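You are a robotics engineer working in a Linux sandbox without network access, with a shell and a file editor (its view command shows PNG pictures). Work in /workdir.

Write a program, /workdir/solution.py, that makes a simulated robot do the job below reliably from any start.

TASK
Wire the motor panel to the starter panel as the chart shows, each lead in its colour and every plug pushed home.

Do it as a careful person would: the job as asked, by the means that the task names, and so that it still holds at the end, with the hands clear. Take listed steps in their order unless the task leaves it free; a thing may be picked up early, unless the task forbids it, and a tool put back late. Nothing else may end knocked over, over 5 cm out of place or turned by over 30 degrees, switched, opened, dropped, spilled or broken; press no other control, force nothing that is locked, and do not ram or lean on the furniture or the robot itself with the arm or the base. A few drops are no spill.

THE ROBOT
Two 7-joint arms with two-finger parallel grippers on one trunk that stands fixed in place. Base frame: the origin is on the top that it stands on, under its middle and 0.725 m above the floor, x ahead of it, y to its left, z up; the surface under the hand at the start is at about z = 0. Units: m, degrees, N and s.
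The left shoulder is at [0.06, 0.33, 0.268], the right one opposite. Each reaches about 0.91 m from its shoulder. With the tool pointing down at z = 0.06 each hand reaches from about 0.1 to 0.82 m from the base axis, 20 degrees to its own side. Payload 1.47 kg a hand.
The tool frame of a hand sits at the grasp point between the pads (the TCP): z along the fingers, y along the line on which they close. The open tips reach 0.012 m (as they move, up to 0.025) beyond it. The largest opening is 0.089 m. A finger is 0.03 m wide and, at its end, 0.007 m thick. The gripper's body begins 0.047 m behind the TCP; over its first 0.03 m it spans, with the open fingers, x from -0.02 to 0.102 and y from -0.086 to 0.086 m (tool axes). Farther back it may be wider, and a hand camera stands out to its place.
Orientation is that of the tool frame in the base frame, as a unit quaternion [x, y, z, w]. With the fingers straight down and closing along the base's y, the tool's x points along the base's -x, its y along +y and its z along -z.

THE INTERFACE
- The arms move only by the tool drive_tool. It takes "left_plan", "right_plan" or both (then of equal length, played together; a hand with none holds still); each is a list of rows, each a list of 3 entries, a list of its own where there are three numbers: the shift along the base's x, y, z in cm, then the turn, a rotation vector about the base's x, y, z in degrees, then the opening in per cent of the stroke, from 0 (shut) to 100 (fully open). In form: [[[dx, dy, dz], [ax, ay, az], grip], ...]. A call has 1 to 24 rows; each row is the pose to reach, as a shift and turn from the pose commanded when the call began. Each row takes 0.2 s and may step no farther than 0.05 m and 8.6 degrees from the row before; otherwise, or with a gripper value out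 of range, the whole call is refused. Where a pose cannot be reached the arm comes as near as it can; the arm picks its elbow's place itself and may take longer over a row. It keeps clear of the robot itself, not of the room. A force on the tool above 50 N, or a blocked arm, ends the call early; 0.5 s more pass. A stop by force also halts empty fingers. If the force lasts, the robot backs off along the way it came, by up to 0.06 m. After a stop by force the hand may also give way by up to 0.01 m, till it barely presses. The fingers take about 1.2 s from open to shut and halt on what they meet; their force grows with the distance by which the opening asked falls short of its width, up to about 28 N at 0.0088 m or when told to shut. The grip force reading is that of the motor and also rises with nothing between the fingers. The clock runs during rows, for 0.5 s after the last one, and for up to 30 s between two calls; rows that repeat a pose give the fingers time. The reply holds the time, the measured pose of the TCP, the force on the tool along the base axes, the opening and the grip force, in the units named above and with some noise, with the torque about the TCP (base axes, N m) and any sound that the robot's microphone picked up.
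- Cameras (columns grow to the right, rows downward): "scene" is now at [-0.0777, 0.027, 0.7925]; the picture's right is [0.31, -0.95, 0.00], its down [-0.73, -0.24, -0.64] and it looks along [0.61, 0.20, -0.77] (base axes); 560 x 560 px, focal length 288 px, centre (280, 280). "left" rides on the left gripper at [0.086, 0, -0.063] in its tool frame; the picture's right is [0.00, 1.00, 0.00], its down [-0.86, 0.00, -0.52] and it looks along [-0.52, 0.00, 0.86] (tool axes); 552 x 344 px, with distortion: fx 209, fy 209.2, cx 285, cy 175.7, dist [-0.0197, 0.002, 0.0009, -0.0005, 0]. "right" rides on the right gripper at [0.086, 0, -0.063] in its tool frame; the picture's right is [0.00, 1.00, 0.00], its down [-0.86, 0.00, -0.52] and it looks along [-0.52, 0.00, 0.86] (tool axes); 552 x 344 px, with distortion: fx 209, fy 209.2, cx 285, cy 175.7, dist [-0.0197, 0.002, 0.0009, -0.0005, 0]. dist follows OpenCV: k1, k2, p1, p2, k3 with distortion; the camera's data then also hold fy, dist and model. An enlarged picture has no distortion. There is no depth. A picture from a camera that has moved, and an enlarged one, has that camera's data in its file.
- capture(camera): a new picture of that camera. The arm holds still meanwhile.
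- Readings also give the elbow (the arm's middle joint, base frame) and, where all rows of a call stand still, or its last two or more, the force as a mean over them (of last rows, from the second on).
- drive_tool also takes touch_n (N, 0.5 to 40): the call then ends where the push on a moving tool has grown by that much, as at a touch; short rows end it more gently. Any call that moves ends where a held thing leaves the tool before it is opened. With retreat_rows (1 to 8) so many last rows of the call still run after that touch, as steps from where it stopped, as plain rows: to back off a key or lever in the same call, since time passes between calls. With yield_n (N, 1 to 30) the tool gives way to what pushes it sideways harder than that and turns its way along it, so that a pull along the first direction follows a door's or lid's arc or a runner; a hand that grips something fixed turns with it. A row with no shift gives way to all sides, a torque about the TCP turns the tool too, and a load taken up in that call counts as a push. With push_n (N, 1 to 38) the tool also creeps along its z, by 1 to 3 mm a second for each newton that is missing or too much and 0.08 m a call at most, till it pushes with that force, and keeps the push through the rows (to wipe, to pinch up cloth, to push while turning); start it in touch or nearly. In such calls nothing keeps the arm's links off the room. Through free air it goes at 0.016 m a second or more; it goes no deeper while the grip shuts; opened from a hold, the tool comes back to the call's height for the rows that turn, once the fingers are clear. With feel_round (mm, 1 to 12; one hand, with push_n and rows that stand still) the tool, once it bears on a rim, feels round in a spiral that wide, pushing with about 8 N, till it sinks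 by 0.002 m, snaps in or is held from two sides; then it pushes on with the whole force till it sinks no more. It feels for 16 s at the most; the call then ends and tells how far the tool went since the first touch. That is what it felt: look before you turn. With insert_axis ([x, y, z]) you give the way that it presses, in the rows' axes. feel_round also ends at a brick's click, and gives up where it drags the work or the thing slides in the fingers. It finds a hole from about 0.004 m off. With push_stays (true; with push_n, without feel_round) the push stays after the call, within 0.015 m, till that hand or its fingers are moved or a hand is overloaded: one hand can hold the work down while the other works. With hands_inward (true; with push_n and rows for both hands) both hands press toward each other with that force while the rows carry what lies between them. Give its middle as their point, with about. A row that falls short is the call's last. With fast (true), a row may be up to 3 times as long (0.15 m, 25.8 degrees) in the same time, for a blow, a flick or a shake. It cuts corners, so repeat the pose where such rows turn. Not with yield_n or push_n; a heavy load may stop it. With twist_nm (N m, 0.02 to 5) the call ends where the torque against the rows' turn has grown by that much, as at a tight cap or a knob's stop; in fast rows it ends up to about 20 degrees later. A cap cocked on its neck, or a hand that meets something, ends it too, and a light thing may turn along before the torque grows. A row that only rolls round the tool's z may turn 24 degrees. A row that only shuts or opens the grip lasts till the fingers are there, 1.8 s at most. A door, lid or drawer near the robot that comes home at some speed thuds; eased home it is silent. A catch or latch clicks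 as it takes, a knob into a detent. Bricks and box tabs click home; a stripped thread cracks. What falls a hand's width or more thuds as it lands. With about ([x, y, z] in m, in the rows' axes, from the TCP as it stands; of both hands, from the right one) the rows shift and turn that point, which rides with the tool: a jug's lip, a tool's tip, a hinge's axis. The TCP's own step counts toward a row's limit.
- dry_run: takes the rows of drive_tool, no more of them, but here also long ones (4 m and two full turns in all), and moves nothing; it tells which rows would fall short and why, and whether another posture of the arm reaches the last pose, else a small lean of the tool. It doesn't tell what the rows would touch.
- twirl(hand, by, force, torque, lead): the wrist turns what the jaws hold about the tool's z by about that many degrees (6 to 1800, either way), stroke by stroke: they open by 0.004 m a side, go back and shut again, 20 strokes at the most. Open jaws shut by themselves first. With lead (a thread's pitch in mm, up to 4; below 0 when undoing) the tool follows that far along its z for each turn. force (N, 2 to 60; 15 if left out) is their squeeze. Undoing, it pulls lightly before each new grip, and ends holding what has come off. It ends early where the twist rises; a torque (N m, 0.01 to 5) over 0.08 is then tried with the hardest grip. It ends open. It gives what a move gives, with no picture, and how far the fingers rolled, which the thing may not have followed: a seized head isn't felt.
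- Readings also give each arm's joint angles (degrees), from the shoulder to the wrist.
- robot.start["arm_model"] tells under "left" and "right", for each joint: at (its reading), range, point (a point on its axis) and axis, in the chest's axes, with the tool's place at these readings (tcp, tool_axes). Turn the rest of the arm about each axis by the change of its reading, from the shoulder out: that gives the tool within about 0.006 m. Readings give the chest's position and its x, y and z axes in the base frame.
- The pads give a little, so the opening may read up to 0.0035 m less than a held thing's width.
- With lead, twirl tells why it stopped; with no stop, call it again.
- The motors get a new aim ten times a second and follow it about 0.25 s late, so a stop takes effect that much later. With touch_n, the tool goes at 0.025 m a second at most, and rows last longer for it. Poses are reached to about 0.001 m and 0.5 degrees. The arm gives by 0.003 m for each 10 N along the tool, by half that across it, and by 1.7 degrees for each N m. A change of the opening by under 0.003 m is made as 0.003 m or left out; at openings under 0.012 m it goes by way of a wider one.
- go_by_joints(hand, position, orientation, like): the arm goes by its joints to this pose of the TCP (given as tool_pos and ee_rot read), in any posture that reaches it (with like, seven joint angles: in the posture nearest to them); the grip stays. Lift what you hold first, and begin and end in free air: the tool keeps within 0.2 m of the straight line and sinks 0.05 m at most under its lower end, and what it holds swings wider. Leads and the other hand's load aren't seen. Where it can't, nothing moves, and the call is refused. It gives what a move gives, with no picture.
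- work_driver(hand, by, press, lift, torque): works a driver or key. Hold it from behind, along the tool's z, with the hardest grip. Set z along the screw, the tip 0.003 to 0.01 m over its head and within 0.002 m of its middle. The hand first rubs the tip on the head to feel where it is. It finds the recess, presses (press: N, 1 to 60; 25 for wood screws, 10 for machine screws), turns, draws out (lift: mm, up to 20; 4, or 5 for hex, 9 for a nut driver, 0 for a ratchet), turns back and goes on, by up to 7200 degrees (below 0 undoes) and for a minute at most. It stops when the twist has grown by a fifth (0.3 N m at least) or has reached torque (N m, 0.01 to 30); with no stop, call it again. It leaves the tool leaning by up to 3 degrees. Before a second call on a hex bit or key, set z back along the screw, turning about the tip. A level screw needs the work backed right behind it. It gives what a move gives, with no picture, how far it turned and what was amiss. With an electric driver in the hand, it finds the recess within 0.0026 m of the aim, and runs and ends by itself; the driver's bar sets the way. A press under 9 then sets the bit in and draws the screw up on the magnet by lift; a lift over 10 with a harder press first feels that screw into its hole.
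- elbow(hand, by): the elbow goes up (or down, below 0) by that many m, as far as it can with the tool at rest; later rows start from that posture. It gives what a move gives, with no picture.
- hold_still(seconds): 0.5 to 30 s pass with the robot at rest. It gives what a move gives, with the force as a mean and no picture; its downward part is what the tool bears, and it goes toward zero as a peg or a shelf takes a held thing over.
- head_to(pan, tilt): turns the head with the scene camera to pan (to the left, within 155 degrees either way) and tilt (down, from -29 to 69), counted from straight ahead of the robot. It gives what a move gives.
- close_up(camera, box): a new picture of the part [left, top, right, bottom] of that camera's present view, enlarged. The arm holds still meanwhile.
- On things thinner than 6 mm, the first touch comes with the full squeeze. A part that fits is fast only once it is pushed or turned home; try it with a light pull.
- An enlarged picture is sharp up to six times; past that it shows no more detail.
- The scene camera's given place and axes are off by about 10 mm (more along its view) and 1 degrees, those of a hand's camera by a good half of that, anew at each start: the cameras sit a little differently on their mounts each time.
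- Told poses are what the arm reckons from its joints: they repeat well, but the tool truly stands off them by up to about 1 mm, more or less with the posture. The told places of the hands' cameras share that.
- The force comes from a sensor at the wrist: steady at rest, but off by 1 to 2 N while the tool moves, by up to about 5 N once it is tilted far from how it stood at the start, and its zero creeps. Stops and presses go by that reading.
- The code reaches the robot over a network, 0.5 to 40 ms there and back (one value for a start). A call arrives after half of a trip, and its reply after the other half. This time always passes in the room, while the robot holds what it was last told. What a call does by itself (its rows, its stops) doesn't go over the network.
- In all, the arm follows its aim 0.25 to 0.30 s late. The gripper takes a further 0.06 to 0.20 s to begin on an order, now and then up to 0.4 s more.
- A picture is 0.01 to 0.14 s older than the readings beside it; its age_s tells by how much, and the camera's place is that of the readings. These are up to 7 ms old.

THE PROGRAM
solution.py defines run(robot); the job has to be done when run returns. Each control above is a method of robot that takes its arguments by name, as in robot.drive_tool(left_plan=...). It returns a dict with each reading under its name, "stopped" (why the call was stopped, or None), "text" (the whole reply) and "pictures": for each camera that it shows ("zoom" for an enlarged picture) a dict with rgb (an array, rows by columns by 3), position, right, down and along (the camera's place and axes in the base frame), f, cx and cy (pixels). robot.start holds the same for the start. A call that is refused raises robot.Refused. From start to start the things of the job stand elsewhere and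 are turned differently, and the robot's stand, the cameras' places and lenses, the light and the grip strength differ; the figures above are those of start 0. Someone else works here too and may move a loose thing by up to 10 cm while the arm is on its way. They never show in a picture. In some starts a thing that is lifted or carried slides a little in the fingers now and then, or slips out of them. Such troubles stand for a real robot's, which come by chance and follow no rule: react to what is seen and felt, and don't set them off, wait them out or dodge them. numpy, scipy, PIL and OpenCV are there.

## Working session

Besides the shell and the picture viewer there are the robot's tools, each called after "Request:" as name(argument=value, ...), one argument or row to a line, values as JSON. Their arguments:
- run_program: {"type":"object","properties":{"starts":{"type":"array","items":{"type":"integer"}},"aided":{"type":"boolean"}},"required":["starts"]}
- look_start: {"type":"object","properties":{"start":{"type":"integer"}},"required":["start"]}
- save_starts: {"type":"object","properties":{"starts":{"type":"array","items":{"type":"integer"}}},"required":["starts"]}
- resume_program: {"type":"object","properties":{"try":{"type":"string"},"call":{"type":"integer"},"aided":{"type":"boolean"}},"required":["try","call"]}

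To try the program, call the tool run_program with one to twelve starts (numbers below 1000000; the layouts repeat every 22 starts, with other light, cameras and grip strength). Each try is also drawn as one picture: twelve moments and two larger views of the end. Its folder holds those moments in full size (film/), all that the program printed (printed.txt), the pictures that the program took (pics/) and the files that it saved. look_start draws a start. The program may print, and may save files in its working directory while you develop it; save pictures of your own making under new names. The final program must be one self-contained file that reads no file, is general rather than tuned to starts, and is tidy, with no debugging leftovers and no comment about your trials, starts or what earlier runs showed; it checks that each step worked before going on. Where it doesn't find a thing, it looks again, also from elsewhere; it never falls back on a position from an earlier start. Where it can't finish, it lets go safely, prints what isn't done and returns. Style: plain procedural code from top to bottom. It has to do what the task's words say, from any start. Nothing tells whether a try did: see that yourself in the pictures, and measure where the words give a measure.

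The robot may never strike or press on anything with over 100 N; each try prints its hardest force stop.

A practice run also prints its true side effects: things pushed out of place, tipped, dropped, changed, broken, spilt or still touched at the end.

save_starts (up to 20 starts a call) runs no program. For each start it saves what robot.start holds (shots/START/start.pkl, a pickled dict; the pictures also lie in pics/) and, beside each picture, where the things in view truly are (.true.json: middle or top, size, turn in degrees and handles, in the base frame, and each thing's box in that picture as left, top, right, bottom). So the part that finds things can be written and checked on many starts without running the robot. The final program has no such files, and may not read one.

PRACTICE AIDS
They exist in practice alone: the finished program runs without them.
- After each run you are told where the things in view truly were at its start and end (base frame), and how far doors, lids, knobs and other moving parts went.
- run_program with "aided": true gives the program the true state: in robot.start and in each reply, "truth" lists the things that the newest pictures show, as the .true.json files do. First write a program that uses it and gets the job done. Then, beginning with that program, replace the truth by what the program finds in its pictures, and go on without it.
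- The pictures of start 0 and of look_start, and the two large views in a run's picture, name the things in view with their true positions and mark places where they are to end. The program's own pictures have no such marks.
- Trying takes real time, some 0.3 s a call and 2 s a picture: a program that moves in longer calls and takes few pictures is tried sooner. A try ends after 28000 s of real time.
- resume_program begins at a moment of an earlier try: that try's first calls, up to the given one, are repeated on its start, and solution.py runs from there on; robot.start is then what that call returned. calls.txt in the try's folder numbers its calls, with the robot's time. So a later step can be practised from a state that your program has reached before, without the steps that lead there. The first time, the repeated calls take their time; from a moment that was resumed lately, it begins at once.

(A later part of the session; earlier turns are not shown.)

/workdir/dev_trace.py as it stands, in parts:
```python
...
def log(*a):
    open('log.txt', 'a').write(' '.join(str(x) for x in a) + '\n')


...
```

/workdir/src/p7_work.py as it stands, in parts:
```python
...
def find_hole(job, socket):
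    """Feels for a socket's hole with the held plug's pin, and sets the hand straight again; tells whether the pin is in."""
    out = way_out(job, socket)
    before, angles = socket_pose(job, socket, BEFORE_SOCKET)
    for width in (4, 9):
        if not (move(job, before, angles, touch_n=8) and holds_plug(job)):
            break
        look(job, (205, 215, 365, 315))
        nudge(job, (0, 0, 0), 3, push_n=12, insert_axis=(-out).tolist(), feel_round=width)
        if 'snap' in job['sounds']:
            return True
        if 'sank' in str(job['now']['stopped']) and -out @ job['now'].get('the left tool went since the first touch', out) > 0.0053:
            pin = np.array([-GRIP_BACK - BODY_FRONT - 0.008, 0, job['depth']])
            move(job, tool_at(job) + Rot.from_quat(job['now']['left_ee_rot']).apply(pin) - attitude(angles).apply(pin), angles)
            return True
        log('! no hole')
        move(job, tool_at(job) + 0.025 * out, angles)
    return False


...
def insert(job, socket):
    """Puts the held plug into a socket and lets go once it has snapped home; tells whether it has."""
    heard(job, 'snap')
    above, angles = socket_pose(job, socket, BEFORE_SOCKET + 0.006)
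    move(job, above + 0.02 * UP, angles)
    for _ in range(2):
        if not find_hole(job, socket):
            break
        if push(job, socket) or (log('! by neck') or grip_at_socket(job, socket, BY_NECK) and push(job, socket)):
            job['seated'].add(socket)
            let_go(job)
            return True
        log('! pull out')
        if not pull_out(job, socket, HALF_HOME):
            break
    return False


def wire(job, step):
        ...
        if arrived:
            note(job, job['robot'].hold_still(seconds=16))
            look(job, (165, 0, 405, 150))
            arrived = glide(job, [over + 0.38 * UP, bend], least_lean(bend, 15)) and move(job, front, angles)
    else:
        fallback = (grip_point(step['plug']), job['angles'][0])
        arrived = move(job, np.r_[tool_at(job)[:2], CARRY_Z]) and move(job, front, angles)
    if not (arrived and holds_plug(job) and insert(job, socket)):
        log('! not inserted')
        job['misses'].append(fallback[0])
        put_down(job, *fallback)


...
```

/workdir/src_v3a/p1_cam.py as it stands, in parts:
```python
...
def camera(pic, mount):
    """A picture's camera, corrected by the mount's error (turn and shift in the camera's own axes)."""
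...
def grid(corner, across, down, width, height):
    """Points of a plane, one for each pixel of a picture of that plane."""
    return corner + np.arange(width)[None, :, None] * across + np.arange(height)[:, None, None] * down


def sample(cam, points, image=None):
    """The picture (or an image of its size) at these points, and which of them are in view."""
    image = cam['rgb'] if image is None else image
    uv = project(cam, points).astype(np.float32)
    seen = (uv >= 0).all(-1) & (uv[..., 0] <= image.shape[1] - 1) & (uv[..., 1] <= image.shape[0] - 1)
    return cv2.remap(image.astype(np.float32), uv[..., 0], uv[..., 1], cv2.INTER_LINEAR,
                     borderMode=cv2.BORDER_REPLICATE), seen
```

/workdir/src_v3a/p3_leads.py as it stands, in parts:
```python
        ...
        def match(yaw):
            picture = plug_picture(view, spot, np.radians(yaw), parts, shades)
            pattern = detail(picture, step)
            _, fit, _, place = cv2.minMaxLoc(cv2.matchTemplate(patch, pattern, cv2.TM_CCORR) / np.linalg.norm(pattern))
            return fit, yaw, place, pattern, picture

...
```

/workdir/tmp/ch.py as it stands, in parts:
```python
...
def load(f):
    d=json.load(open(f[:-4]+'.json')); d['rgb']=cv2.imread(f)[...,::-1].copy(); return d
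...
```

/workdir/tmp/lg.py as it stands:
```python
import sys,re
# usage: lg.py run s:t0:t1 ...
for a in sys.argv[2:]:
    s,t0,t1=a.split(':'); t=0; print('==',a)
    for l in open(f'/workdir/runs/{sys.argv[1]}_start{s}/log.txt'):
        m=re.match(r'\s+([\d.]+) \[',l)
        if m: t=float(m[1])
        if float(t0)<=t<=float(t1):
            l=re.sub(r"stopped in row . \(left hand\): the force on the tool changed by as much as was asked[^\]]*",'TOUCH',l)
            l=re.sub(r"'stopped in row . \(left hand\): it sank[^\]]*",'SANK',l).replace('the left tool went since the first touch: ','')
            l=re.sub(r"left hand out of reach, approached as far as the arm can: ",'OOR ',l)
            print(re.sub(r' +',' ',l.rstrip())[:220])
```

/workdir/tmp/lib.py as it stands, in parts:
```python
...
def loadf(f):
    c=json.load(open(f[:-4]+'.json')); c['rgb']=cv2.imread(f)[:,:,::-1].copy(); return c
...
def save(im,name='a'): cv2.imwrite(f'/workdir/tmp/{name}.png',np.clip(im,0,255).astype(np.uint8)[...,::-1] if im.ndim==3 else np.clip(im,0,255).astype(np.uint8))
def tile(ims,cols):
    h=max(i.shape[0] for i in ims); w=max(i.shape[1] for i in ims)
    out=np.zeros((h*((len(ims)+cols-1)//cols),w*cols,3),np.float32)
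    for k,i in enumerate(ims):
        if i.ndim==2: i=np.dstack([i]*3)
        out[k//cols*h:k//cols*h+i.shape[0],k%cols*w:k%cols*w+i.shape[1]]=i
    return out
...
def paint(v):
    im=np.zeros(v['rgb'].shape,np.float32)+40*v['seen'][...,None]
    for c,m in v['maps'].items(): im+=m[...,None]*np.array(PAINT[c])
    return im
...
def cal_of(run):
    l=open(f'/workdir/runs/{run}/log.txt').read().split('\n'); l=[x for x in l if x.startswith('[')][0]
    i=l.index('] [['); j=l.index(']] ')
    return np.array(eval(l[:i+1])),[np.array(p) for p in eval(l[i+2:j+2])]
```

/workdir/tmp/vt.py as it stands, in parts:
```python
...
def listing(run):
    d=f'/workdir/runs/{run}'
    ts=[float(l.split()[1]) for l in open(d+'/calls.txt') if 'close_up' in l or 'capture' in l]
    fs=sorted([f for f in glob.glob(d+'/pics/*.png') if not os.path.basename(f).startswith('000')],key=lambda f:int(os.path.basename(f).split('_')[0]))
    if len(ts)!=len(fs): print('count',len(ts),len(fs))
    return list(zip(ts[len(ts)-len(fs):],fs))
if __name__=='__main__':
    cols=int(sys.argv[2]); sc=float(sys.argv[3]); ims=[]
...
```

View /workdir/tmp/a.png

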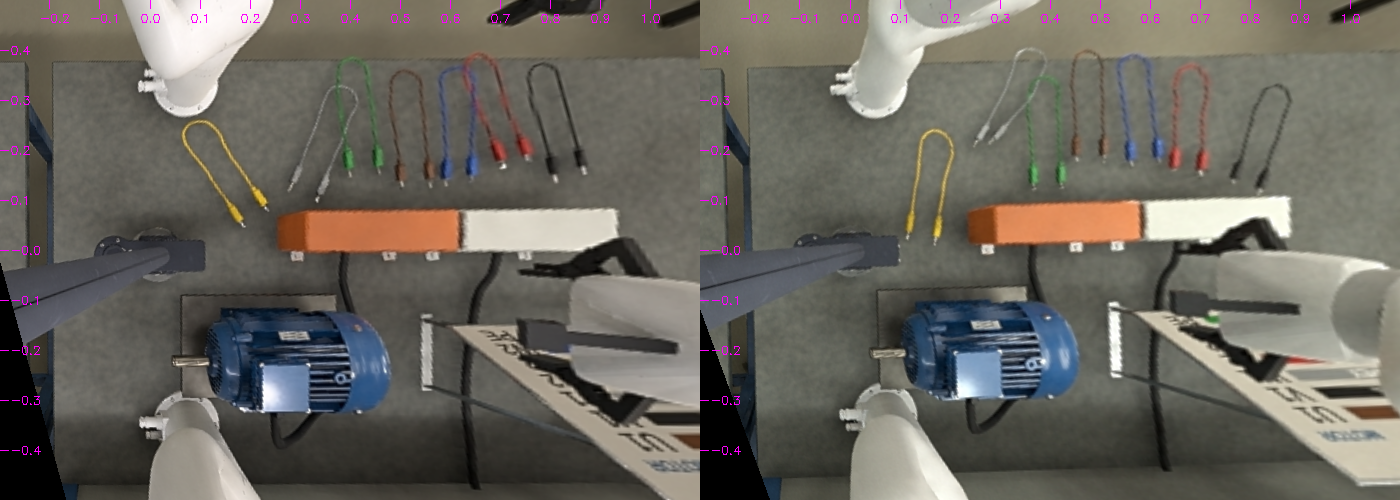

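```bash
cd /workdir/tmp; cat > lay3.py <<'E'
import sys,re,glob,pickle
from lib import *
from vt import listing
# all lays of a run: hang picture, following survey picture, result
def lays(run):
    L=open(f'/workdir/runs/{run}/log.txt').read().split('\n'); t=0; out=[]; step=None; cur=None
    pics=listing(run); mount,panels=cal_of(run)
    for i,l in enumerate(L):
        m=re.match(r'\s+([\d.]+) \[([^\]]*)\]',l)
        if m:
            t0=t; t=float(m[1])
            if cur is not None and 'hang' not in cur and t-t0>15.5:
                cur['tool']=np.array(eval('['+m[2]+']')); cur['hang']=min(pics,key=lambda p:abs(p[0]-t))[1]; cur['t']=t
        if l.startswith('STEP'):
            step=eval(l[5:].replace('array','np.array').replace(' ]',']').replace(' ,',','))
            if cur is not None: cur['next']=step; cur=None
        if l.startswith('! lay'):
            cur=dict(run=run,step=step,hand=int(l.split()[3]),mount=mount,panels=panels,colour=step['colour'] if 'colour' in step else step['plug'][0]); out.append(cur)
        if l.startswith('! not ins') and cur: cur['failed']=True
        if l.startswith('survey') and cur is not None and 'survey' not in cur:
            cur['survey']=max((p for p in pics if p[0]<=t+1),key=lambda p:p[0])[1]; cur['res']=None
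            for k in L[i+1:]:
                m=re.match(r'\s+(\w+) \[([^\]]*)\] yaw (\S+) s(\S+)/\S+ t(\S+)',k)
                if not m: break
                if m[1]==cur['colour']: cur['res']=(np.array(m[2].split(),float),float(m[3]),float(m[4]),float(m[5])); break
    return [c for c in out if 'hang' in c and 'survey' in c and not c.get('failed')]
if __name__=='__main__':
    D=[c for r in sorted(glob.glob('/workdir/runs/'+sys.argv[1])) for c in lays(r.split('/')[-1])]
    pickle.dump(D,open('lay3.pkl','wb')); print(len(D))
E
python lay3.py '025_*'; cat > lay4.py <<'E'
import pickle,sys
from lib import *
D=pickle.load(open('lay3.pkl','rb'))
sel=[(n,d) for n,d in enumerate(D) if eval(sys.argv[1])][int(sys.argv[2]):int(sys.argv[3])]
ims=[]
for n,d in sel:
    a=loadf(d['hang'])['rgb']; a=cv2.resize(a[:,76:476],(190,165),interpolation=cv2.INTER_AREA)
    cam=camera(loadf(d['survey']),d['mount']); L=d['step']['landing']; st=0.002
    rgb,seen=sample(cam,grid(np.array([L[0]-0.14,0.41,0.006]),np.array([st,0,0]),np.array([0,-st,0]),200,165))
    rgb=np.ascontiguousarray(rgb); cv2.drawMarker(rgb,(70,int((.41-L[1])/st)),(255,0,255),0,8)
    im=np.ascontiguousarray(np.hstack([a,rgb])); cv2.putText(im,'%d s%s %s h%d ty%.0f %s'%(n,d['run'][9:],d['colour'][:4],d['hand'],1e3*d['tool'][1],d['res'] and round(1e3*d['res'][0][1])),(3,12),0,0.45,(255,0,255),1); ims.append(im)
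print(len(sel)); save(tile(ims,4))
E
python lay4.py "(d['res'] is None or d['res'][0][1]<0.268) and d['hand']!=0" 0 28
```

```text
118
25
```

View /workdir/tmp/a.png

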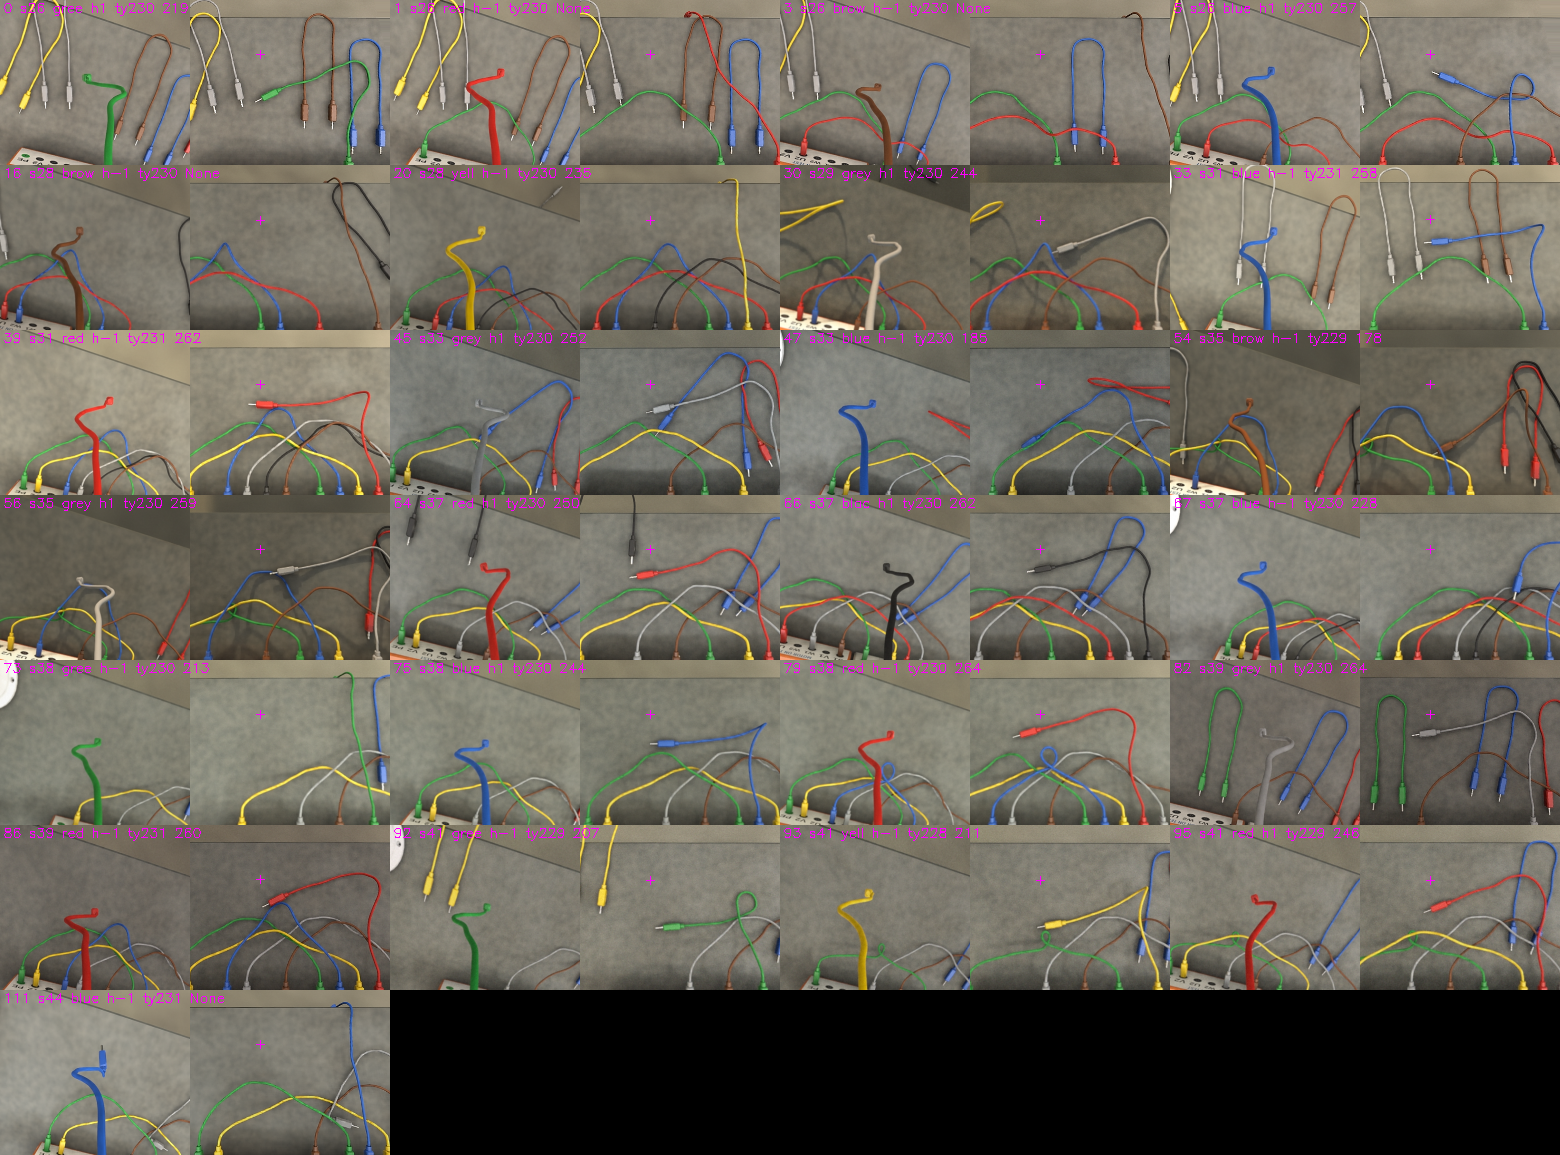

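```bash
cd /workdir/tmp; cat > fe3.py <<'E'
import sys,re,glob,pickle
from lib import *
from vt import listing
def fetches_of(run):
    L=open(f'/workdir/runs/{run}/log.txt').read().split('\n'); t=0; out=[]; cur=None; plugs=[]
    pics=listing(run); mount,panels=cal_of(run)
    for i,l in enumerate(L):
        m=re.match(r'\s+([\d.]+) \[([^\]]*)\]',l)
        if m: t=float(m[1])
        if 'thud' in l and cur: cur['thud']=1
        if l.startswith('survey'):
            plugs=[]
            for k in L[i+1:]:
                m=re.match(r'\s+(\w+) \[([^\]]*)\] yaw (\S+) s(\S+)/\S+ t(\S+)',k)
                if not m: break
                plugs.append((m[1],np.array(m[2].split(),float),float(m[3]),float(m[5])))
            if cur is not None:
                cur['after']=[p for p in plugs if p[0]==cur['step']['colour']]; cur['t1']=t; cur=None
        if l.startswith('STEP'):
            step=eval(l[5:].replace('array','np.array').replace(' ]',']').replace(' ,',','))
            if 'point' in step:
                cur=dict(run=run,step=step,t0=t,mount=mount,before=[p for p in plugs if p[0]==step['colour']]); out.append(cur)
    return out
if __name__=='__main__':
    D=[c for r in sorted(glob.glob('/workdir/runs/'+sys.argv[1])) for c in fetches_of(r.split('/')[-1])]
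    pickle.dump(D,open('fe3.pkl','wb'))
    f=lambda ps:' '.join('(%3.0f %3.0f %4.0f t%.0f)'%(*(1e3*p[1]),p[2],p[3]) for p in sorted(ps,key=lambda p:p[1][0]))
    for n,d in sorted(enumerate(D),key=lambda x:x[1]['step']['carry']):
        s=d['step']; a=d.get('after',[])
        print(n,d['run'][9:],'%4.0f'%d['t0'],s['colour'][:4],'C' if s['carry'] else 'D',f(d['before']),'pin',(1e3*s['point']).round().astype(int),'y%.0f'%s['pose'][0],'->',int(1e3*s['place'][0]),f(a),'sp %.0f'%(1e3*np.linalg.norm(a[0][1]-a[1][1])) if len(a)==2 else '','THUD'*d.get('thud',0))
E
python fe3.py '025_*'
```

```text
0 26  374 brow D (467 182   -3 t27) (521 175  -13 t12) pin [527 375] y-95 -> 467 (435 291    3 t0) (546 313    5 t1) sp 113 
1 26  649 blue D (561 136    2 t14) (618 132   -2 t13) pin [588 333] y-86 -> 561 (519 291   -2 t0) (627 303    3 t0) sp 109 
4 28  381 brow D (466 180  -10 t26) (515 174   -5 t15) pin [509 374] y-94 -> 466 (446 291   10 t0) (544 308    5 t0) sp 99 
8 29  784 brow D (465 153   -8 t14) (522 152  -25 t20) pin [538 344] y-91 -> 465 (433 288    3 t0) (549 318    9 t0) sp 120 
10 29 1001 grey D (285 160   13 t13) (335 165    9 t14) pin [280 358] y-91 -> 335 (283 302   -3 t50) (350 283   -5 t0) sp 70 
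17 31  562 brow D (474 203   11 t18) (519 203   11 t12) pin [465 400] y-85 -> 474 (444 300   10 t0) (534 300    2 t0) sp 90 
18 31  728 grey D (286 203    9 t7) (341 212    8 t12) pin [287 403] y-85 -> 341 (281 302   -3 t50) (371 294   -5 t6) sp 90 
19 31  948 red D (673 135   -3 t15) (726 143    5 t13) pin [687 335] y-80 -> 673 (634 294    0 t0) (755 318   10 t0) sp 123 
20 33  463 yell D (425 243  -50 t7) (620 269   57 t4) pin [513 401] y-100 -> 425 (479 319   -3 t1) (528 330   42 t2) sp 50 
21 33  618 grey D (288 192   29 t11) (338 218   29 t12) pin [219 378] y-64 -> 338 (296 290   -8 t0) (355 290   -8 t3) sp 59 
22 33  963 blue D (462 220  -51 t13) (618 142   -8 t12) pin [618 349] y-98 -> 462 (469 276    4 t0) (566 323   15 t2) sp 108 
26 35  405 brow D (480 151   -3 t19) (536 147   -3 t22) pin [521 346] y-96 -> 480 (435 294    3 t0) (558 309    7 t0) sp 124 
27 35  642 grey D (266 139    2 t13) (322 140    3 t18) pin [289 338] y-92 -> 334 (281 305   -8 t50) (357 283   -8 t3) sp 79 
28 35  879 red D (680 145   -7 t14) (733 128   -2 t18) pin [747 267] y-198 -> 700 (652 273   13 t0) (682 278    4 t11) sp 30 
29 37  272 gree D (376 175    9 t14) (434 180    5 t14) pin [382 375] y-84 -> 376 (357 296   10 t0) (450 303    7 t0) sp 93 
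30 37  429 grey D (279 159   -7 t13) (331 170   -7 t15) pin [312 361] y-81 -> 333 (282 294   -5 t50) (387 299   -2 t0) sp 105 
32 37  642 red D (667 191   20 t13) (719 198   22 t10) pin [627 382] y-78 -> 667 (646 298   13 t2) (734 305    3 t0) sp 88 
33 37 1009 blue D (588 196  -33 t30) (616 196  -43 t30) pin [695 363] y-107 -> 588 (578 290    9 t0) (654 304    0 t0) sp 77 
34 38  406 gree D (375 124   23 t50) (426 138   25 t17) pin [336 320] y-82 -> 426 (349 311   -4 t0) (459 292   -3 t3) sp 112 
35 38  655 blue D (574 178    3 t12) (630 195    4 t20) pin [589 378] y-82 -> 574 (556 288    4 t0) (643 304    3 t0) sp 88 
36 38 1083 red D (662 161    0 t14) (719 157   -5 t12) pin [698 355] y-99 -> 662 (616 298    3 t0) (733 305    4 t0) sp 117 
38 39  267 gree D (374 140   -4 t6) (431 137    3 t22) pin [404 338] y-90 -> 374 (329 296    2 t0) (444 306    3 t0) sp 115 
39 39  554 blue D (572 168  -11 t12) (627 155  -10 t13) pin [635 358] y-97 -> 572 (552 292    5 t0) (639 304    3 t0) sp 88 
40 39  699 red D (721 130    3 t14) (778 132    4 t50) pin [733 329] y-84 -> 699 (657 291    9 t0) (770 318   16 t50) sp 116 
42 39 1254 blac D (529 238  -60 t13) (761 269   67 t10) pin [714 287] y-106 -> 529   THUD
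44 41  635 red D (695 175   18 t13) (746 176   11 t5) pin [686 366] y-106 -> 695 (668 316   20 t2) (747 309    3 t0) sp 79 
45 41  818 blue D (596 186   -5 t14) (642 177  -20 t14) pin [658 376] y-96 -> 596 (581 289    9 t0) (663 302    3 t0) sp 83 
47 43  294 grey D (269 164    3 t12) (325 168    5 t14) pin [284 364] y-91 -> 334 (279 307  -10 t50) (351 282  -10 t0) sp 76 
48 43  467 blue D (571 161   -5 t12) (627 157   -4 t13) pin [610 357] y-88 -> 571 (557 289    7 t0) (640 305    3 t1) sp 85 
49 43  618 red D (666 130    3 t25) (721 130    0 t14) pin [684 327] y-91 -> 666 (619 295    0 t0) (736 310    3 t0) sp 118 
52 44  964 blue D (586 185   11 t12) (625 195   13 t14) pin [552 381] y-71 -> 586 (578 293   10 t0) (644 299    0 t0) sp 66 
53 44 1337 red D (675 160  -21 t14) (727 139  -18 t13) pin [769 334] y-114 -> 675 (645 288    4 t0) (742 312    9 t0) sp 100 
2 26  804 blac C (797 114   16 t50) (851 128   16 t50) pin [772 312] y-76 -> 699 (671 287    3 t0) (718 296   -4 t0) sp 48 
3 26 1443 yell C (176 209  -47 t50) (214 166  -30 t50) pin [324 343] y-199 -> 333 (311 286   -5 t0) (346 282    3 t0) sp 35 
5 28  706 blac C (792 201   40 t50) (815 212   36 t50) pin [686 366] y-58 -> 701 (706 307   29 t0) (776 301    9 t50) sp 70 
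6 28  934 grey C (256 233   18 t50) (312 223   15 t6) pin [259 421] y-100 -> 662   THUD
7 28  983 yell C (151 158  -18 t50) (208 153  -13 t50) pin [213 349] y-100 -> 585 (508 301  -25 t16) (536 317  -40 t11) sp 32 
9 29  949 blac C (813  93    2 t50) (868  96    2 t50) pin [832 293] y-88 -> 701   THUD
11 29 1272 yell C (204 254  -67 t50) (227 217  -53 t50) pin [380 330] y-222 -> 334 (354 275    0 t14) (372 292   20 t23) sp 25 
12 29 1384 yell C (354 275    0 t17) (372 292   20 t22) pin [329 461] y-179 -> 662 (354 277    0 t17) (372 292   18 t22) sp 23 
13 29 1456 yell C (354 277    0 t18) (372 293   20 t23) pin [330 462] y-6 -> 662 (355 277   -2 t18) (372 293   20 t23) sp 23 
14 29 1572 yell C (355 276   -2 t21) (372 293   20 t23) pin [331 462] y-2 -> 662 (354 277    0 t20) (371 293   18 t22) sp 23 
15 29 1636 yell C (354 277   -2 t21) (371 293   18 t22) pin [331 463] y-5 -> 662 (354 277    0 t21) (371 292   18 t22) sp 23 
16 29 1798 yell C (377 325   20 t14) (381 281    9 t20) pin [326 424] y41 -> 662   THUD
23 33 1202 red C (635 270   73 t13) (638 293   87 t13) pin [448 313] y54 -> 567 (545 285    0 t9) (549 394  170 t12) sp 109 
24 33 1289 blac C (771 153   15 t50) (825 165   15 t50) pin [752 350] y-81 -> 702 (612 303  -17 t0) (810 317   22 t50) sp 198 
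25 33 1610 red C (528 279  -13 t15) (554 287    7 t16) pin [538 469] y-172 -> 644 (652 301    2 t13) (669 273    4 t12) sp 33 
31 37  599 blac C (773 164   15 t50) (827 177   15 t50) pin [752 362] y-80 -> 333 (257 303   -8 t50)  
37 38 1304 blac C (789 135  -20 t50) (840 113  -20 t50) pin [888 307] y-116 -> 701   THUD
41 39 1143 blac C (814 100    2 t50) (870 102    2 t50) pin [837 299] y-90 -> 699 (675 290    9 t10) (698 285   -3 t13) sp 24 
43 41  389 yell C (177 270  -10 t50) (233 262   -8 t50) pin [227 455] y-89 -> 449 (449 290    4 t0) (506 289    5 t0) sp 57 
46 41  966 blac C (811 154   16 t50) pin [732 336] y-75 -> 700   THUD
50 43  767 blac C (770 175    7 t50) (826 174    0 t50) pin [788 373] y-90 -> 700 (667 289    3 t0) (712 289   -3 t0) sp 45 
51 43  920 yell C (170 201   -7 t50) (226 196   -5 t50) pin [212 394] y-98 -> 662   THUD
54 44 1516 blac C (800 119   -7 t50) (856 117    2 t50) pin [842 314] y-98 -> 699 (627 293  -11 t0) (681 287   -8 t0) sp 54 
```

```bash
cd /workdir/tmp; python lay3.py '02[35]_*' 2>&1 | tail -3; python - <<'E'
import pickle,numpy as np
D=pickle.load(open('lay3.pkl','rb'))
last={}
for d in D:
    key=(d['run'],d['colour'])
    if d['hand']: last[key]=d['hand']
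    d['h']=last.get(key,0)
for h in (1,-1):
  for un in (0,1):
    print('hand',h,'un',un)
    rows=[]
    for d in D:
        if d['h']==h and (d['hand']==0)==un:
            L=d['step']['landing']; r=d['res']
            sx=[.530,.564,.598,.632,.666,.7,.734][d['step']['socket']-7]
            ok=r is not None and r[2]>0.7
            rows.append((round(1e3*(sx-L[0]),-1),'%s:%s'%(d['colour'][:3],('%+d,%+d,%d'%(1e3*(r[0][0]-L[0]),1e3*(r[0][1]-d['tool'][1]-0.07),r[1]) if ok else 'LOST'))))
    for sp in sorted({r[0] for r in rows}): print('  ',sp,' '.join(r[1] for r in rows if r[0]==sp))
E
```

```text
197
hand 1 un 0
   130.0 gre:+24,-17,-77
   140.0 blu:+28,-42,-113
   150.0 gre:-8,-5,-93 gre:+14,-80,-63 gre:+49,+9,-81 yel:-37,-23,-93
   160.0 gre:+43,-8,-87 gre:+42,-11,-87
   170.0 gre:+46,-5,-88
   180.0 gre:+51,-2,-90 gre:-84,-57,-83 gre:-35,-40,-87 gre:+38,-21,-84 gre:+41,-17,-87 gre:-8,-36,-81 gre:+19,-27,-84
   190.0 gre:-9,-6,-94 gre:+42,-25,-87 bro:LOST yel:+36,-27,-85 bla:+1,-37,-78 blu:+27,-55,-88
   200.0 blu:-10,-14,-94 gre:-17,-4,-90 red:+13,-52,-69
   210.0 gre:+46,-55,-70 gre:-13,-21,-90 blu:+40,-14,-88 gre:+46,-41,-80 red:-14,-49,-80 blu:+53,+5,-113 blu:+49,-18,-103 gre:+43,-9,-92
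   220.0 gre:+43,-9,-87
   230.0 blu:+57,+31,-70
   240.0 bro:+12,-44,-105 yel:+54,-17,-78 gre:+19,-47,-75
hand 1 un 1
   130.0 blu:+53,-4,-143
   150.0 blu:+53,-62,-105
   170.0 blu:LOST
   190.0 bro:LOST gre:+58,+4,-100 gre:+31,-23,-87 gre:+36,-15,-94 red:-24,-25,-96
   210.0 bro:LOST bro:+19,-34,-58
   220.0 bro:+18,-39,-106 gre:+20,-53,-78
   230.0 bro:+28,-32,-53 bro:+22,-31,-47
hand -1 un 0
   130.0 yel:+4,-19,-105 gre:+2,-34,-96 yel:+2,-63,-85 yel:+5,-9,-110 red:-5,-27,-103 yel:+3,-20,-105 yel:+11,-20,-105
   140.0 bla:+18,-4,-109 bla:+19,+3,-111
   150.0 gre:-2,-11,-100 gre:+68,-22,-123
   160.0 gre:+5,-29,-94
   170.0 blu:-19,-67,-51 yel:+9,-23,-98 yel:LOST blu:+23,+15,-111 gre:+6,-11,-100
   180.0 yel:+23,+6,-98 red:-28,-35,-74
   190.0 blu:-15,-76,-60 bla:-10,+0,-85 blu:+9,-22,-97 blu:LOST bla:+15,+5,-106
   200.0 gre:-15,-48,-93 yel:+8,+14,-114 bla:+33,-6,-106 blu:+2,+11,-102 yel:+7,-16,-97 gre:+48,-48,-90 gre:+28,-92,-73 blu:+15,-42,-85 yel:+0,-9,-98 bro:+8,-17,-94 yel:+19,+5,-107 bla:+11,-23,-97 gre:LOST gre:+37,-92,-85 gre:+10,+21,-109 gre:+13,-12,-96
   210.0 bla:+22,+5,-110 gre:+14,-11,-102 bro:+19,+19,-109 red:-3,-102,-57 blu:-5,-52,-80 gre:+12,+0,-106 yel:+19,-18,-97 bla:-1,-67,-73 red:+9,+5,-83 red:-7,+11,-85 red:+29,-27,-93 gre:+12,-17,-97 blu:+13,+12,-109 gre:+1,-16,-97 yel:+13,+31,-92 gre:+10,-21,-102 bro:LOST bro:-18,+1,-84 bro:+16,+20,-88 red:+4,-39,-92 bro:+36,-121,-60 red:-14,-9,-87 blu:+173,-71,-13 yel:+22,+5,-109 red:+29,-41,-64 bro:+13,-16,-93 yel:+21,-87,-78 blu:+11,-9,-102 red:+15,+34,-94 red:-15,+29,-97
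   220.0 red:+9,+26,-92 blu:+0,-21,-93 bla:+15,-5,-87 gre:-8,+13,-88 bro:+1,-10,-83 red:+10,+8,-87 bla:+13,+23,-90 bla:+14,-11,-83 bla:+21,+18,-88 blu:-24,-115,-57 bla:+25,+31,-96 bro:+1,+13,-88 bla:+21,+43,-98
   230.0 red:+33,+5,-109 gre:+6,-25,-77 bro:+51,-181,-60 bro:+22,+15,-90 red:LOST bro:+36,+27,-109
   240.0 red:+16,+3,-87 bro:+13,-21,-78 bro:+8,-26,-80 bro:LOST red:+2,-10,-84 red:LOST bro:+10,-17,-81 bro:+11,-20,-80 bro:+13,+5,-87
hand -1 un 1
   140.0 gre:LOST red:LOST gre:LOST gre:LOST
   150.0 gre:+39,-58,-115 yel:-24,-16,-85
   160.0 gre:+30,+39,-127
   170.0 blu:+10,-3,-111 gre:+60,+64,-127 red:+2,-31,-69 blu:+4,+64,-107
   180.0 gre:+4,-110,-74 bla:+3,-18,-102 gre:+12,+11,-98 gre:LOST
   190.0 red:+4,+20,-96 blu:+3,-37,-92 gre:LOST gre:+9,-17,-102 gre:+11,+28,-98 bro:-8,-130,-41 yel:+18,+51,-102 bro:+11,-8,-90 blu:-10,-105,-56 red:LOST yel:+18,+46,-110
   200.0 red:+6,-2,-87 gre:LOST gre:LOST
   210.0 blu:+64,-21,-63 bro:+17,-3,-97 gre:LOST red:+6,+30,-90 blu:-4,-18,-97 red:+5,+16,-93
   220.0 red:-15,-36,-71 red:+5,+1,-77 blu:+12,-15,-88 gre:LOST
   230.0 gre:+10,-20,-83 gre:-17,-15,-136 bro:LOST red:+15,+10,-106 bro:+3,+21,-88
   240.0 bro:-2,+0,-80 red:LOST gre:LOST
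```

```bash
cd /workdir/tmp; for s in 26 28 29 31 33 35 37 38 39 41 43 44; do echo -n "$s: "; grep -E "stereo|no hole|by neck|not inserted|pull out" ../runs/025_start$s/log.txt | sed -E 's/ +stereo //; s/! no hole/NH/; s/! by neck/K/; s/! not inserted/NI/; s/! pull out/PO/; s/ /,/' | tr '\n' ' '; echo; done; python lg.py 025 44:350:440 | cut -c1-200
```

```text
26: 5.9,-0 7.2,3 6.2,3 6.5,-0 7.2,0 K 6.2,3 7.3,3 6.6,0 3.9,3 5.0,3 7.3,-3 K 6.1,3 7.0,3 6.4,0 
28: 6.6,0 7.4,-0 7.3,3 7.3,0 6.2,0 6.2,-0 7.1,-0 7.2,0 4.7,3 2.9,0 NH NH NI 4.1,3 6.3,0 NI 7.6,3 6.4,-0 
29: 6.2,-0 6.1,0 4.1,3 7.6,-0 6.2,0 5.4,0 6.2,-0 3.2,0 6.2,0 4.1,-3 5.2,3 7.2,0 
31: 7.3,-0 6.4,-3 8.6,3 K 7.2,0 4.7,3 K 4.1,3 6.2,-0 7.3,0 8.4,3 K 7.4,3 6.3,-0 7.3,0 7.3,0 6.2,0 
33: 6.2,3 6.1,0 NH NH NI 6.1,-0 6.2,0 5.8,-0 5.1,-0 NH NH NI 5.1,0 5.2,-0 6.2,0 NH NH NI 7.3,-0 5.3,-3 6.1,0 6.2,0 6.3,3 NI 4.8,3 8.4,0 K 7.3,3 7.1,0 6.2,0 7.3,3 
35: 5.0,0 7.2,3 5.9,-0 4.8,0 5.1,0 6.2,-0 5.1,-0 5.1,-0 6.2,-0 5.1,-0 4.2,0 7.3,3 4.0,3 3.7,3 
37: 6.3,3 6.2,0 7.1,0 5.9,0 6.2,-0 7.3,3 6.3,-0 5.1,-3 5.0,0 6.3,3 4.0,3 3.8,3 6.0,-0 7.3,-0 
38: 7.3,3 5.5,0 8.1,3 K 6.0,0 7.7,-0 7.3,0 7.2,3 7.2,0 7.3,3 6.9,-0 7.3,3 7.3,-0 
39: 6.2,0 7.2,-0 6.3,-0 6.5,0 7.3,0 7.3,0 7.2,-0 6.5,0 6.2,0 6.6,0 6.5,-0 6.2,-0 5.5,3 NI 
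41: 7.3,3 6.1,-0 6.5,-0 6.2,0 7.3,-0 7.3,0 6.2,3 6.5,-0 7.3,3 8.2,3 K 8.2,0 6.2,3 
43: 6.2,3 8.8,3 K 5.2,-0 7.3,3 5.3,-0 6.2,-3 6.0,3 7.2,3 5.1,0 7.3,3 5.0,6 5.1,3 
44: 7.3,3 7.2,3 6.2,-0 6.3,-0 7.3,-0 6.9,-0 NH NH NI 6.0,-0 7.3,-3 8.3,3 K PO NI 7.3,3 6.5,-0 7.3,0 8.5,3 6.2,0 4.4,3 K 
== 44:350:440
 350.2 [0.4847, 0.1809, 0.2759] [ -0. -16. 0.] F [-0.7, -0.2, 0.1] w 0.0884 J [20, 0, 7, 109, -15, 79, 120]
survey 1
 grey [0.476 0.323] yaw -109 s0.87/0.82 t0.0
 plan [(0.0, 'GREY'), (6, 'UN')]
STEP {'plug': ('grey', array([0.476, 0.323]), -109), 'socket': 4}
 356.0 [0.4331, 0.2214, 0.1447] [-109. -0. -0.] F [-1.2, -0.4, 0.0] w 0.0216 J [25, -9, -9, 141, -2, 48, -1]
 near [(array([0.4749, 0.3231]), -107.0, 0.75, 0.0)]
 358.4 [0.4683, 0.325, 0.1451] [-109. -0. -0.] F [-1.1, 0.0, 0.1] w 0.0216 J [18, -5, -17, 137, -2, 48, -16]
 near [(array([0.4755, 0.3225]), -107.0, 0.88, 0.0)]
 stereo 6.9 -0
 360.5 [0.486, 0.3202, 0.0991] [-107. 0. 0.] F [-0.9, -0.5, 0.3] w 0.0216 J [18, 4, -17, 136, 2, 40, -17]
 361.5 [0.4862, 0.3199, 0.0524] [-107. 0. 0.] F [-0.7, 0.0, 0.1] w 0.0216 J [17, 10, -16, 138, 5, 33, -19]
 363.1 [0.4853, 0.319, 0.0269] [-107. -0. -0.] F [-0.9, -0.4, 0.1] w 0.0216 J [17, 14, -14, 138, 7, 28, -21]
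 364.2 [0.4853, 0.319, 0.0269] [-107. -0. -0.] F [-1.0, -0.4, 0.3] w 0.0127 J [17, 14, -14, 138, 7, 28, -21]
 365.4 [0.485, 0.3191, 0.1446] [-107. -0. -0.] F [-0.8, -0.4, -0.1] w 0.0127 J [18, -2, -16, 134, -1, 48, -15]
 369.0 [0.4018, 0.1366, 0.1454] [-0. 0. 0.] F [-0.8, -0.2, -0.1] w 0.0127 J [22, -8, 7, 140, 2, 48, 118]
 369.9 [0.4017, 0.1281, 0.0905] [ 1. 0. -0.] F [-0.9, -0.3, -0.3] w 0.0127 J [23, 0, 8, 143, 0, 38, 121]
 371.4 [0.3994, 0.1207, 0.0695] [-0. -0. -0.] F [-3.9, 0.0, 0.2] w 0.0127 J [23, 3, 8, 143, 0, 34, 122]
 389.4 [0.4015, 0.0994, 0.0629] [ 1. -3. 4.] F [-5.3, 6.3, 5.1] w 0.0123 ['[0.0012, -0.0077, -0.0061]'] J [26, 6, 9, 142, -11, 31, 136]
! no hole
 390.3 [0.4037, 0.1197, 0.0647] [0. 1. 1.] F [-0.1, -1.7, 2.8] w 0.0123 J [22, 4, 9, 143, -1, 32, 122]
 391.4 [0.4012, 0.1229, 0.0681] [ 0. -0. -0.] F [-0.9, -0.5, -0.2] w 0.0123 J [22, 4, 9, 143, -1, 34, 123]
 409.8 [0.4024, 0.0997, 0.0731] [ 0. -1. -4.] F [1.0, 7.8, -2.5] w 0.0123 ['[0.0012, -0.0004, 0.005]'] J [24, 7, 10, 136, 0, 41, 124]
! no hole
 410.5 [0.4022, 0.1195, 0.0749] [0. 0. 0.] F [-1.0, -0.4, -0.7] w 0.0123 J [22, 2, 9, 143, 0, 34, 122]
! not inserted
 411.5 [0.402, 0.1204, 0.1446] [ 0. -0. -0.] F [-0.9, -0.3, -0.6] w 0.0123 J [22, -6, 9, 138, 1, 48, 121]
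 415.1 [0.4874, 0.3197, 0.1453] [-107. 0. 0.] F [-1.0, 0.0, -0.2] w 0.0123 J [13, -1, -12, 133, 0, 49, -16]
 416.1 [0.4861, 0.3189, 0.1048] [-107. -0. -0.] F [-1.0, -0.4, -0.4] w 0.0123 J [13, 3, -12, 136, 1, 41, -16]
 417.0 [0.4884, 0.3185, 0.0616] [-107. -0. 0.] F [-3.5, -0.7, 11.1] w 0.0123 J [13, 9, -11, 137, 3, 34, -18]
 419.4 [0.4891, 0.3181, 0.0638] [-107. -0. 0.] F [-1.1, -0.5, -0.3] w 0.0216 J [13, 9, -11, 137, 3, 34, -17]
 420.9 [0.487, 0.3198, 0.0818] [-107. -0. -0.] F [-1.0, -0.1, -0.5] w 0.0216 J [13, 6, -11, 137, 2, 37, -17]
 421.9 [0.4867, 0.3189, 0.145] [-107. -0. -0.] F [-0.9, -0.5, -0.4] w 0.0216 J [13, -2, -11, 134, -1, 48, -15]
 425.9 [0.4852, 0.1807, 0.2756] [ 0. -16. 0.] F [-0.4, -0.4, 0.1] w 0.0888 J [15, 0, 11, 109, -14, 78, 121]
survey 1
 plan [(6, 'UN')]
 429.3 [0.6848, 0.1768, 0.389] [ 0. -16. 15.] F [-0.9, -0.4, -0.7] w 0.0888 J [17, 33, 8, 49, -24, 91, 114]
 435.6 [0.2747, 0.1767, 0.3852] [ -0. -16. 0.] F [-0.7, -0.4, -0.3] w 0.0888 J [24, -33, 15, 119, -5, 102, 126]
```

```bash
cd /workdir/tmp; python vt.py 025_start44 4 0.7 350-530
```

```text
(no output)
```

View /workdir/tmp/a.png

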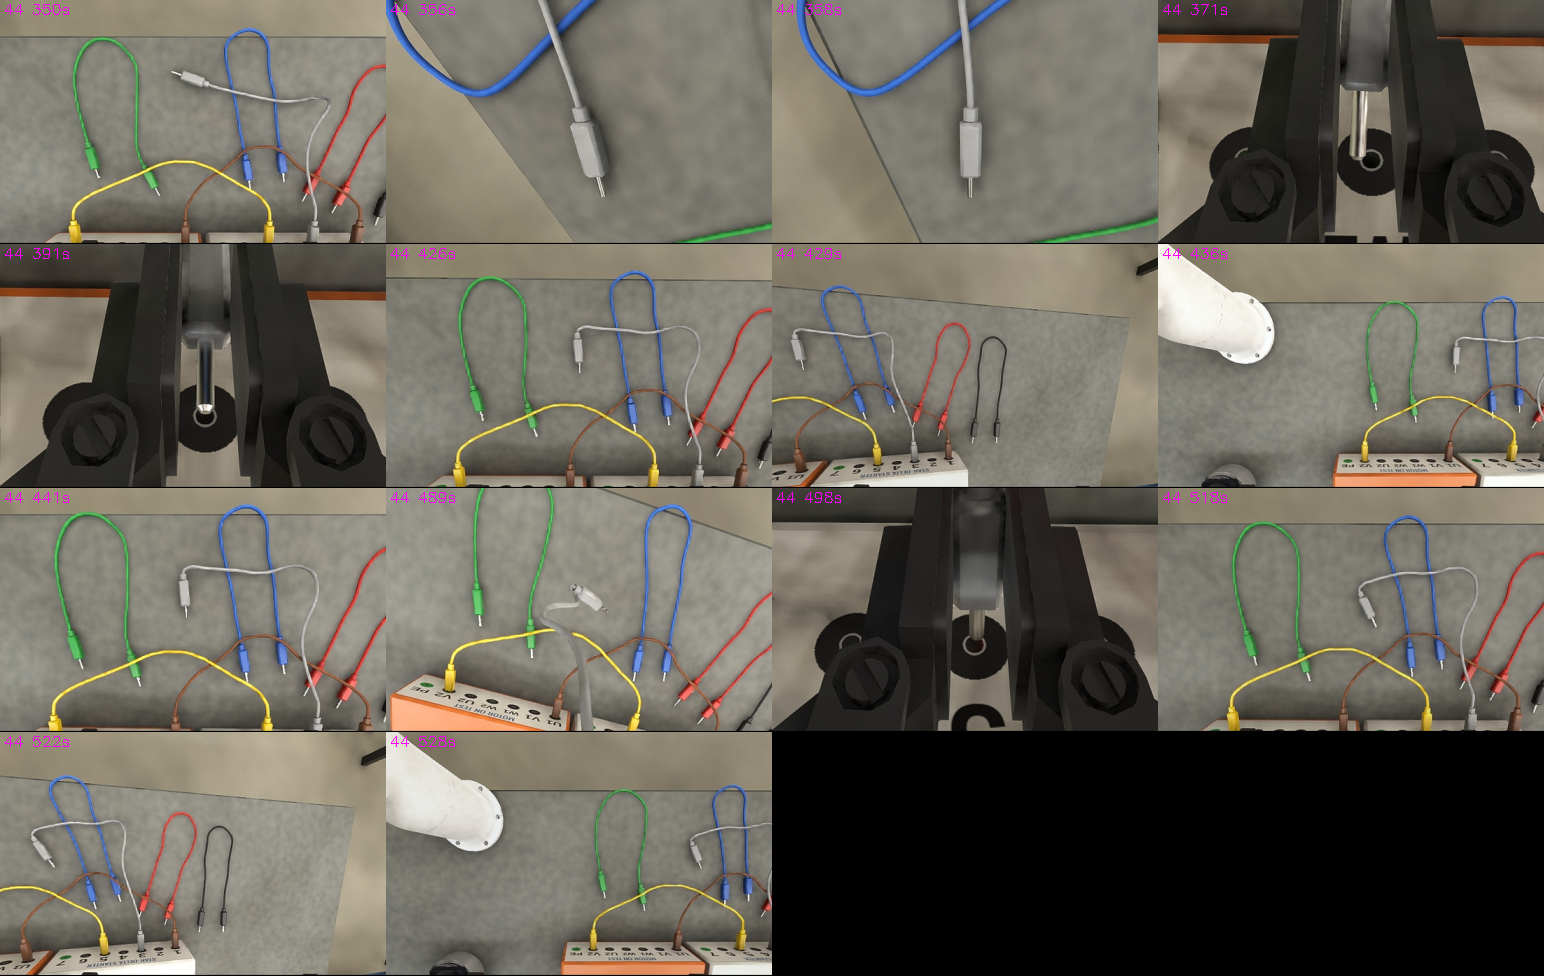

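```bash
cd /workdir/tmp; cat > ih.py <<'E'
import sys,re,glob,pickle
from lib import *
from vt import listing
def inserts(run):
    L=open(f'/workdir/runs/{run}/log.txt').read().split('\n'); t=0; ev=[]; step=None
    for l in L:
        m=re.match(r'\s+([\d.]+) \[([^\]]*)\]',l)
        if m: t=float(m[1])
        if l.startswith('STEP'): step=l; ev.append((t,'STEP',l))
        if l.startswith('! no hole'): ev.append((t,'NH',''))
        if l.startswith('! by neck'): ev.append((t,'K',''))
        if 'snap' in l: ev.append((t,'S',''))
        if l.startswith('   stereo'): ev.append((t,'st',l.split()[1]))
    out=[]
    for t,f in listing(run):
        j=json.load(open(f[:-3]+'json'))
        if 'zoom' in f and 700<j['f']<760 and j['position'][2]<0.16:
            st=[e for e in ev if e[1]=='STEP' and e[0]<=t][-1]
            nx=[e for e in ev if e[0]>t and e[1] in('NH','K','S')]
            prior=[e for e in ev if st[0]<=e[0]<=t and e[1] in('NH','K')]
            ste=[e[2] for e in ev if st[0]<=e[0]<=t and e[1]=='st']
            col=re.search(r"'(brown|black|grey|red|yellow|blue|green)'",st[2])[1]
            out.append(dict(run=run,t=t,f=f,colour=col,res=nx[0][1] if nx else '?',again=bool(prior),kind='un' if 'unplug' in st[2] else 'first' if 'landing' in st[2] else 'second',stereo=ste[0] if ste else ''))
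    return out
if __name__=='__main__':
    D=[c for r in sorted(glob.glob('/workdir/runs/'+sys.argv[1])) for c in inserts(r.split('/')[-1])]
    pickle.dump(D,open('ih.pkl','wb')); print(len(D))
E
python ih.py '02[35]_*'; cat > ih2.py <<'E'
import pickle,sys
from lib import *
D=pickle.load(open('ih.pkl','rb'))
sel=[(n,d) for n,d in enumerate(D) if eval(sys.argv[1])][int(sys.argv[2]):int(sys.argv[3])]
ims=[]
for n,d in sel:
    a=loadf(d['f'])['rgb'][:300,231:321].astype(np.float32); a=np.ascontiguousarray(255*(a/255)**0.7)
    for k,s in enumerate(['%d'%n,d['run'][1:3]+'/'+d['run'][9:],d['res']+'*'*d['again']+' '+d['kind'][:2],d['stereo']]): cv2.putText(a,s,(2,250+14*k),0,0.42,(255,0,255),1)
    ims.append(a)
print(len(sel)); save(tile(ims,17))
E
python ih2.py "not d['again'] and (d['res']!='S' or d['run']=='025_start33')" 0 68
```

```text
378
60
```

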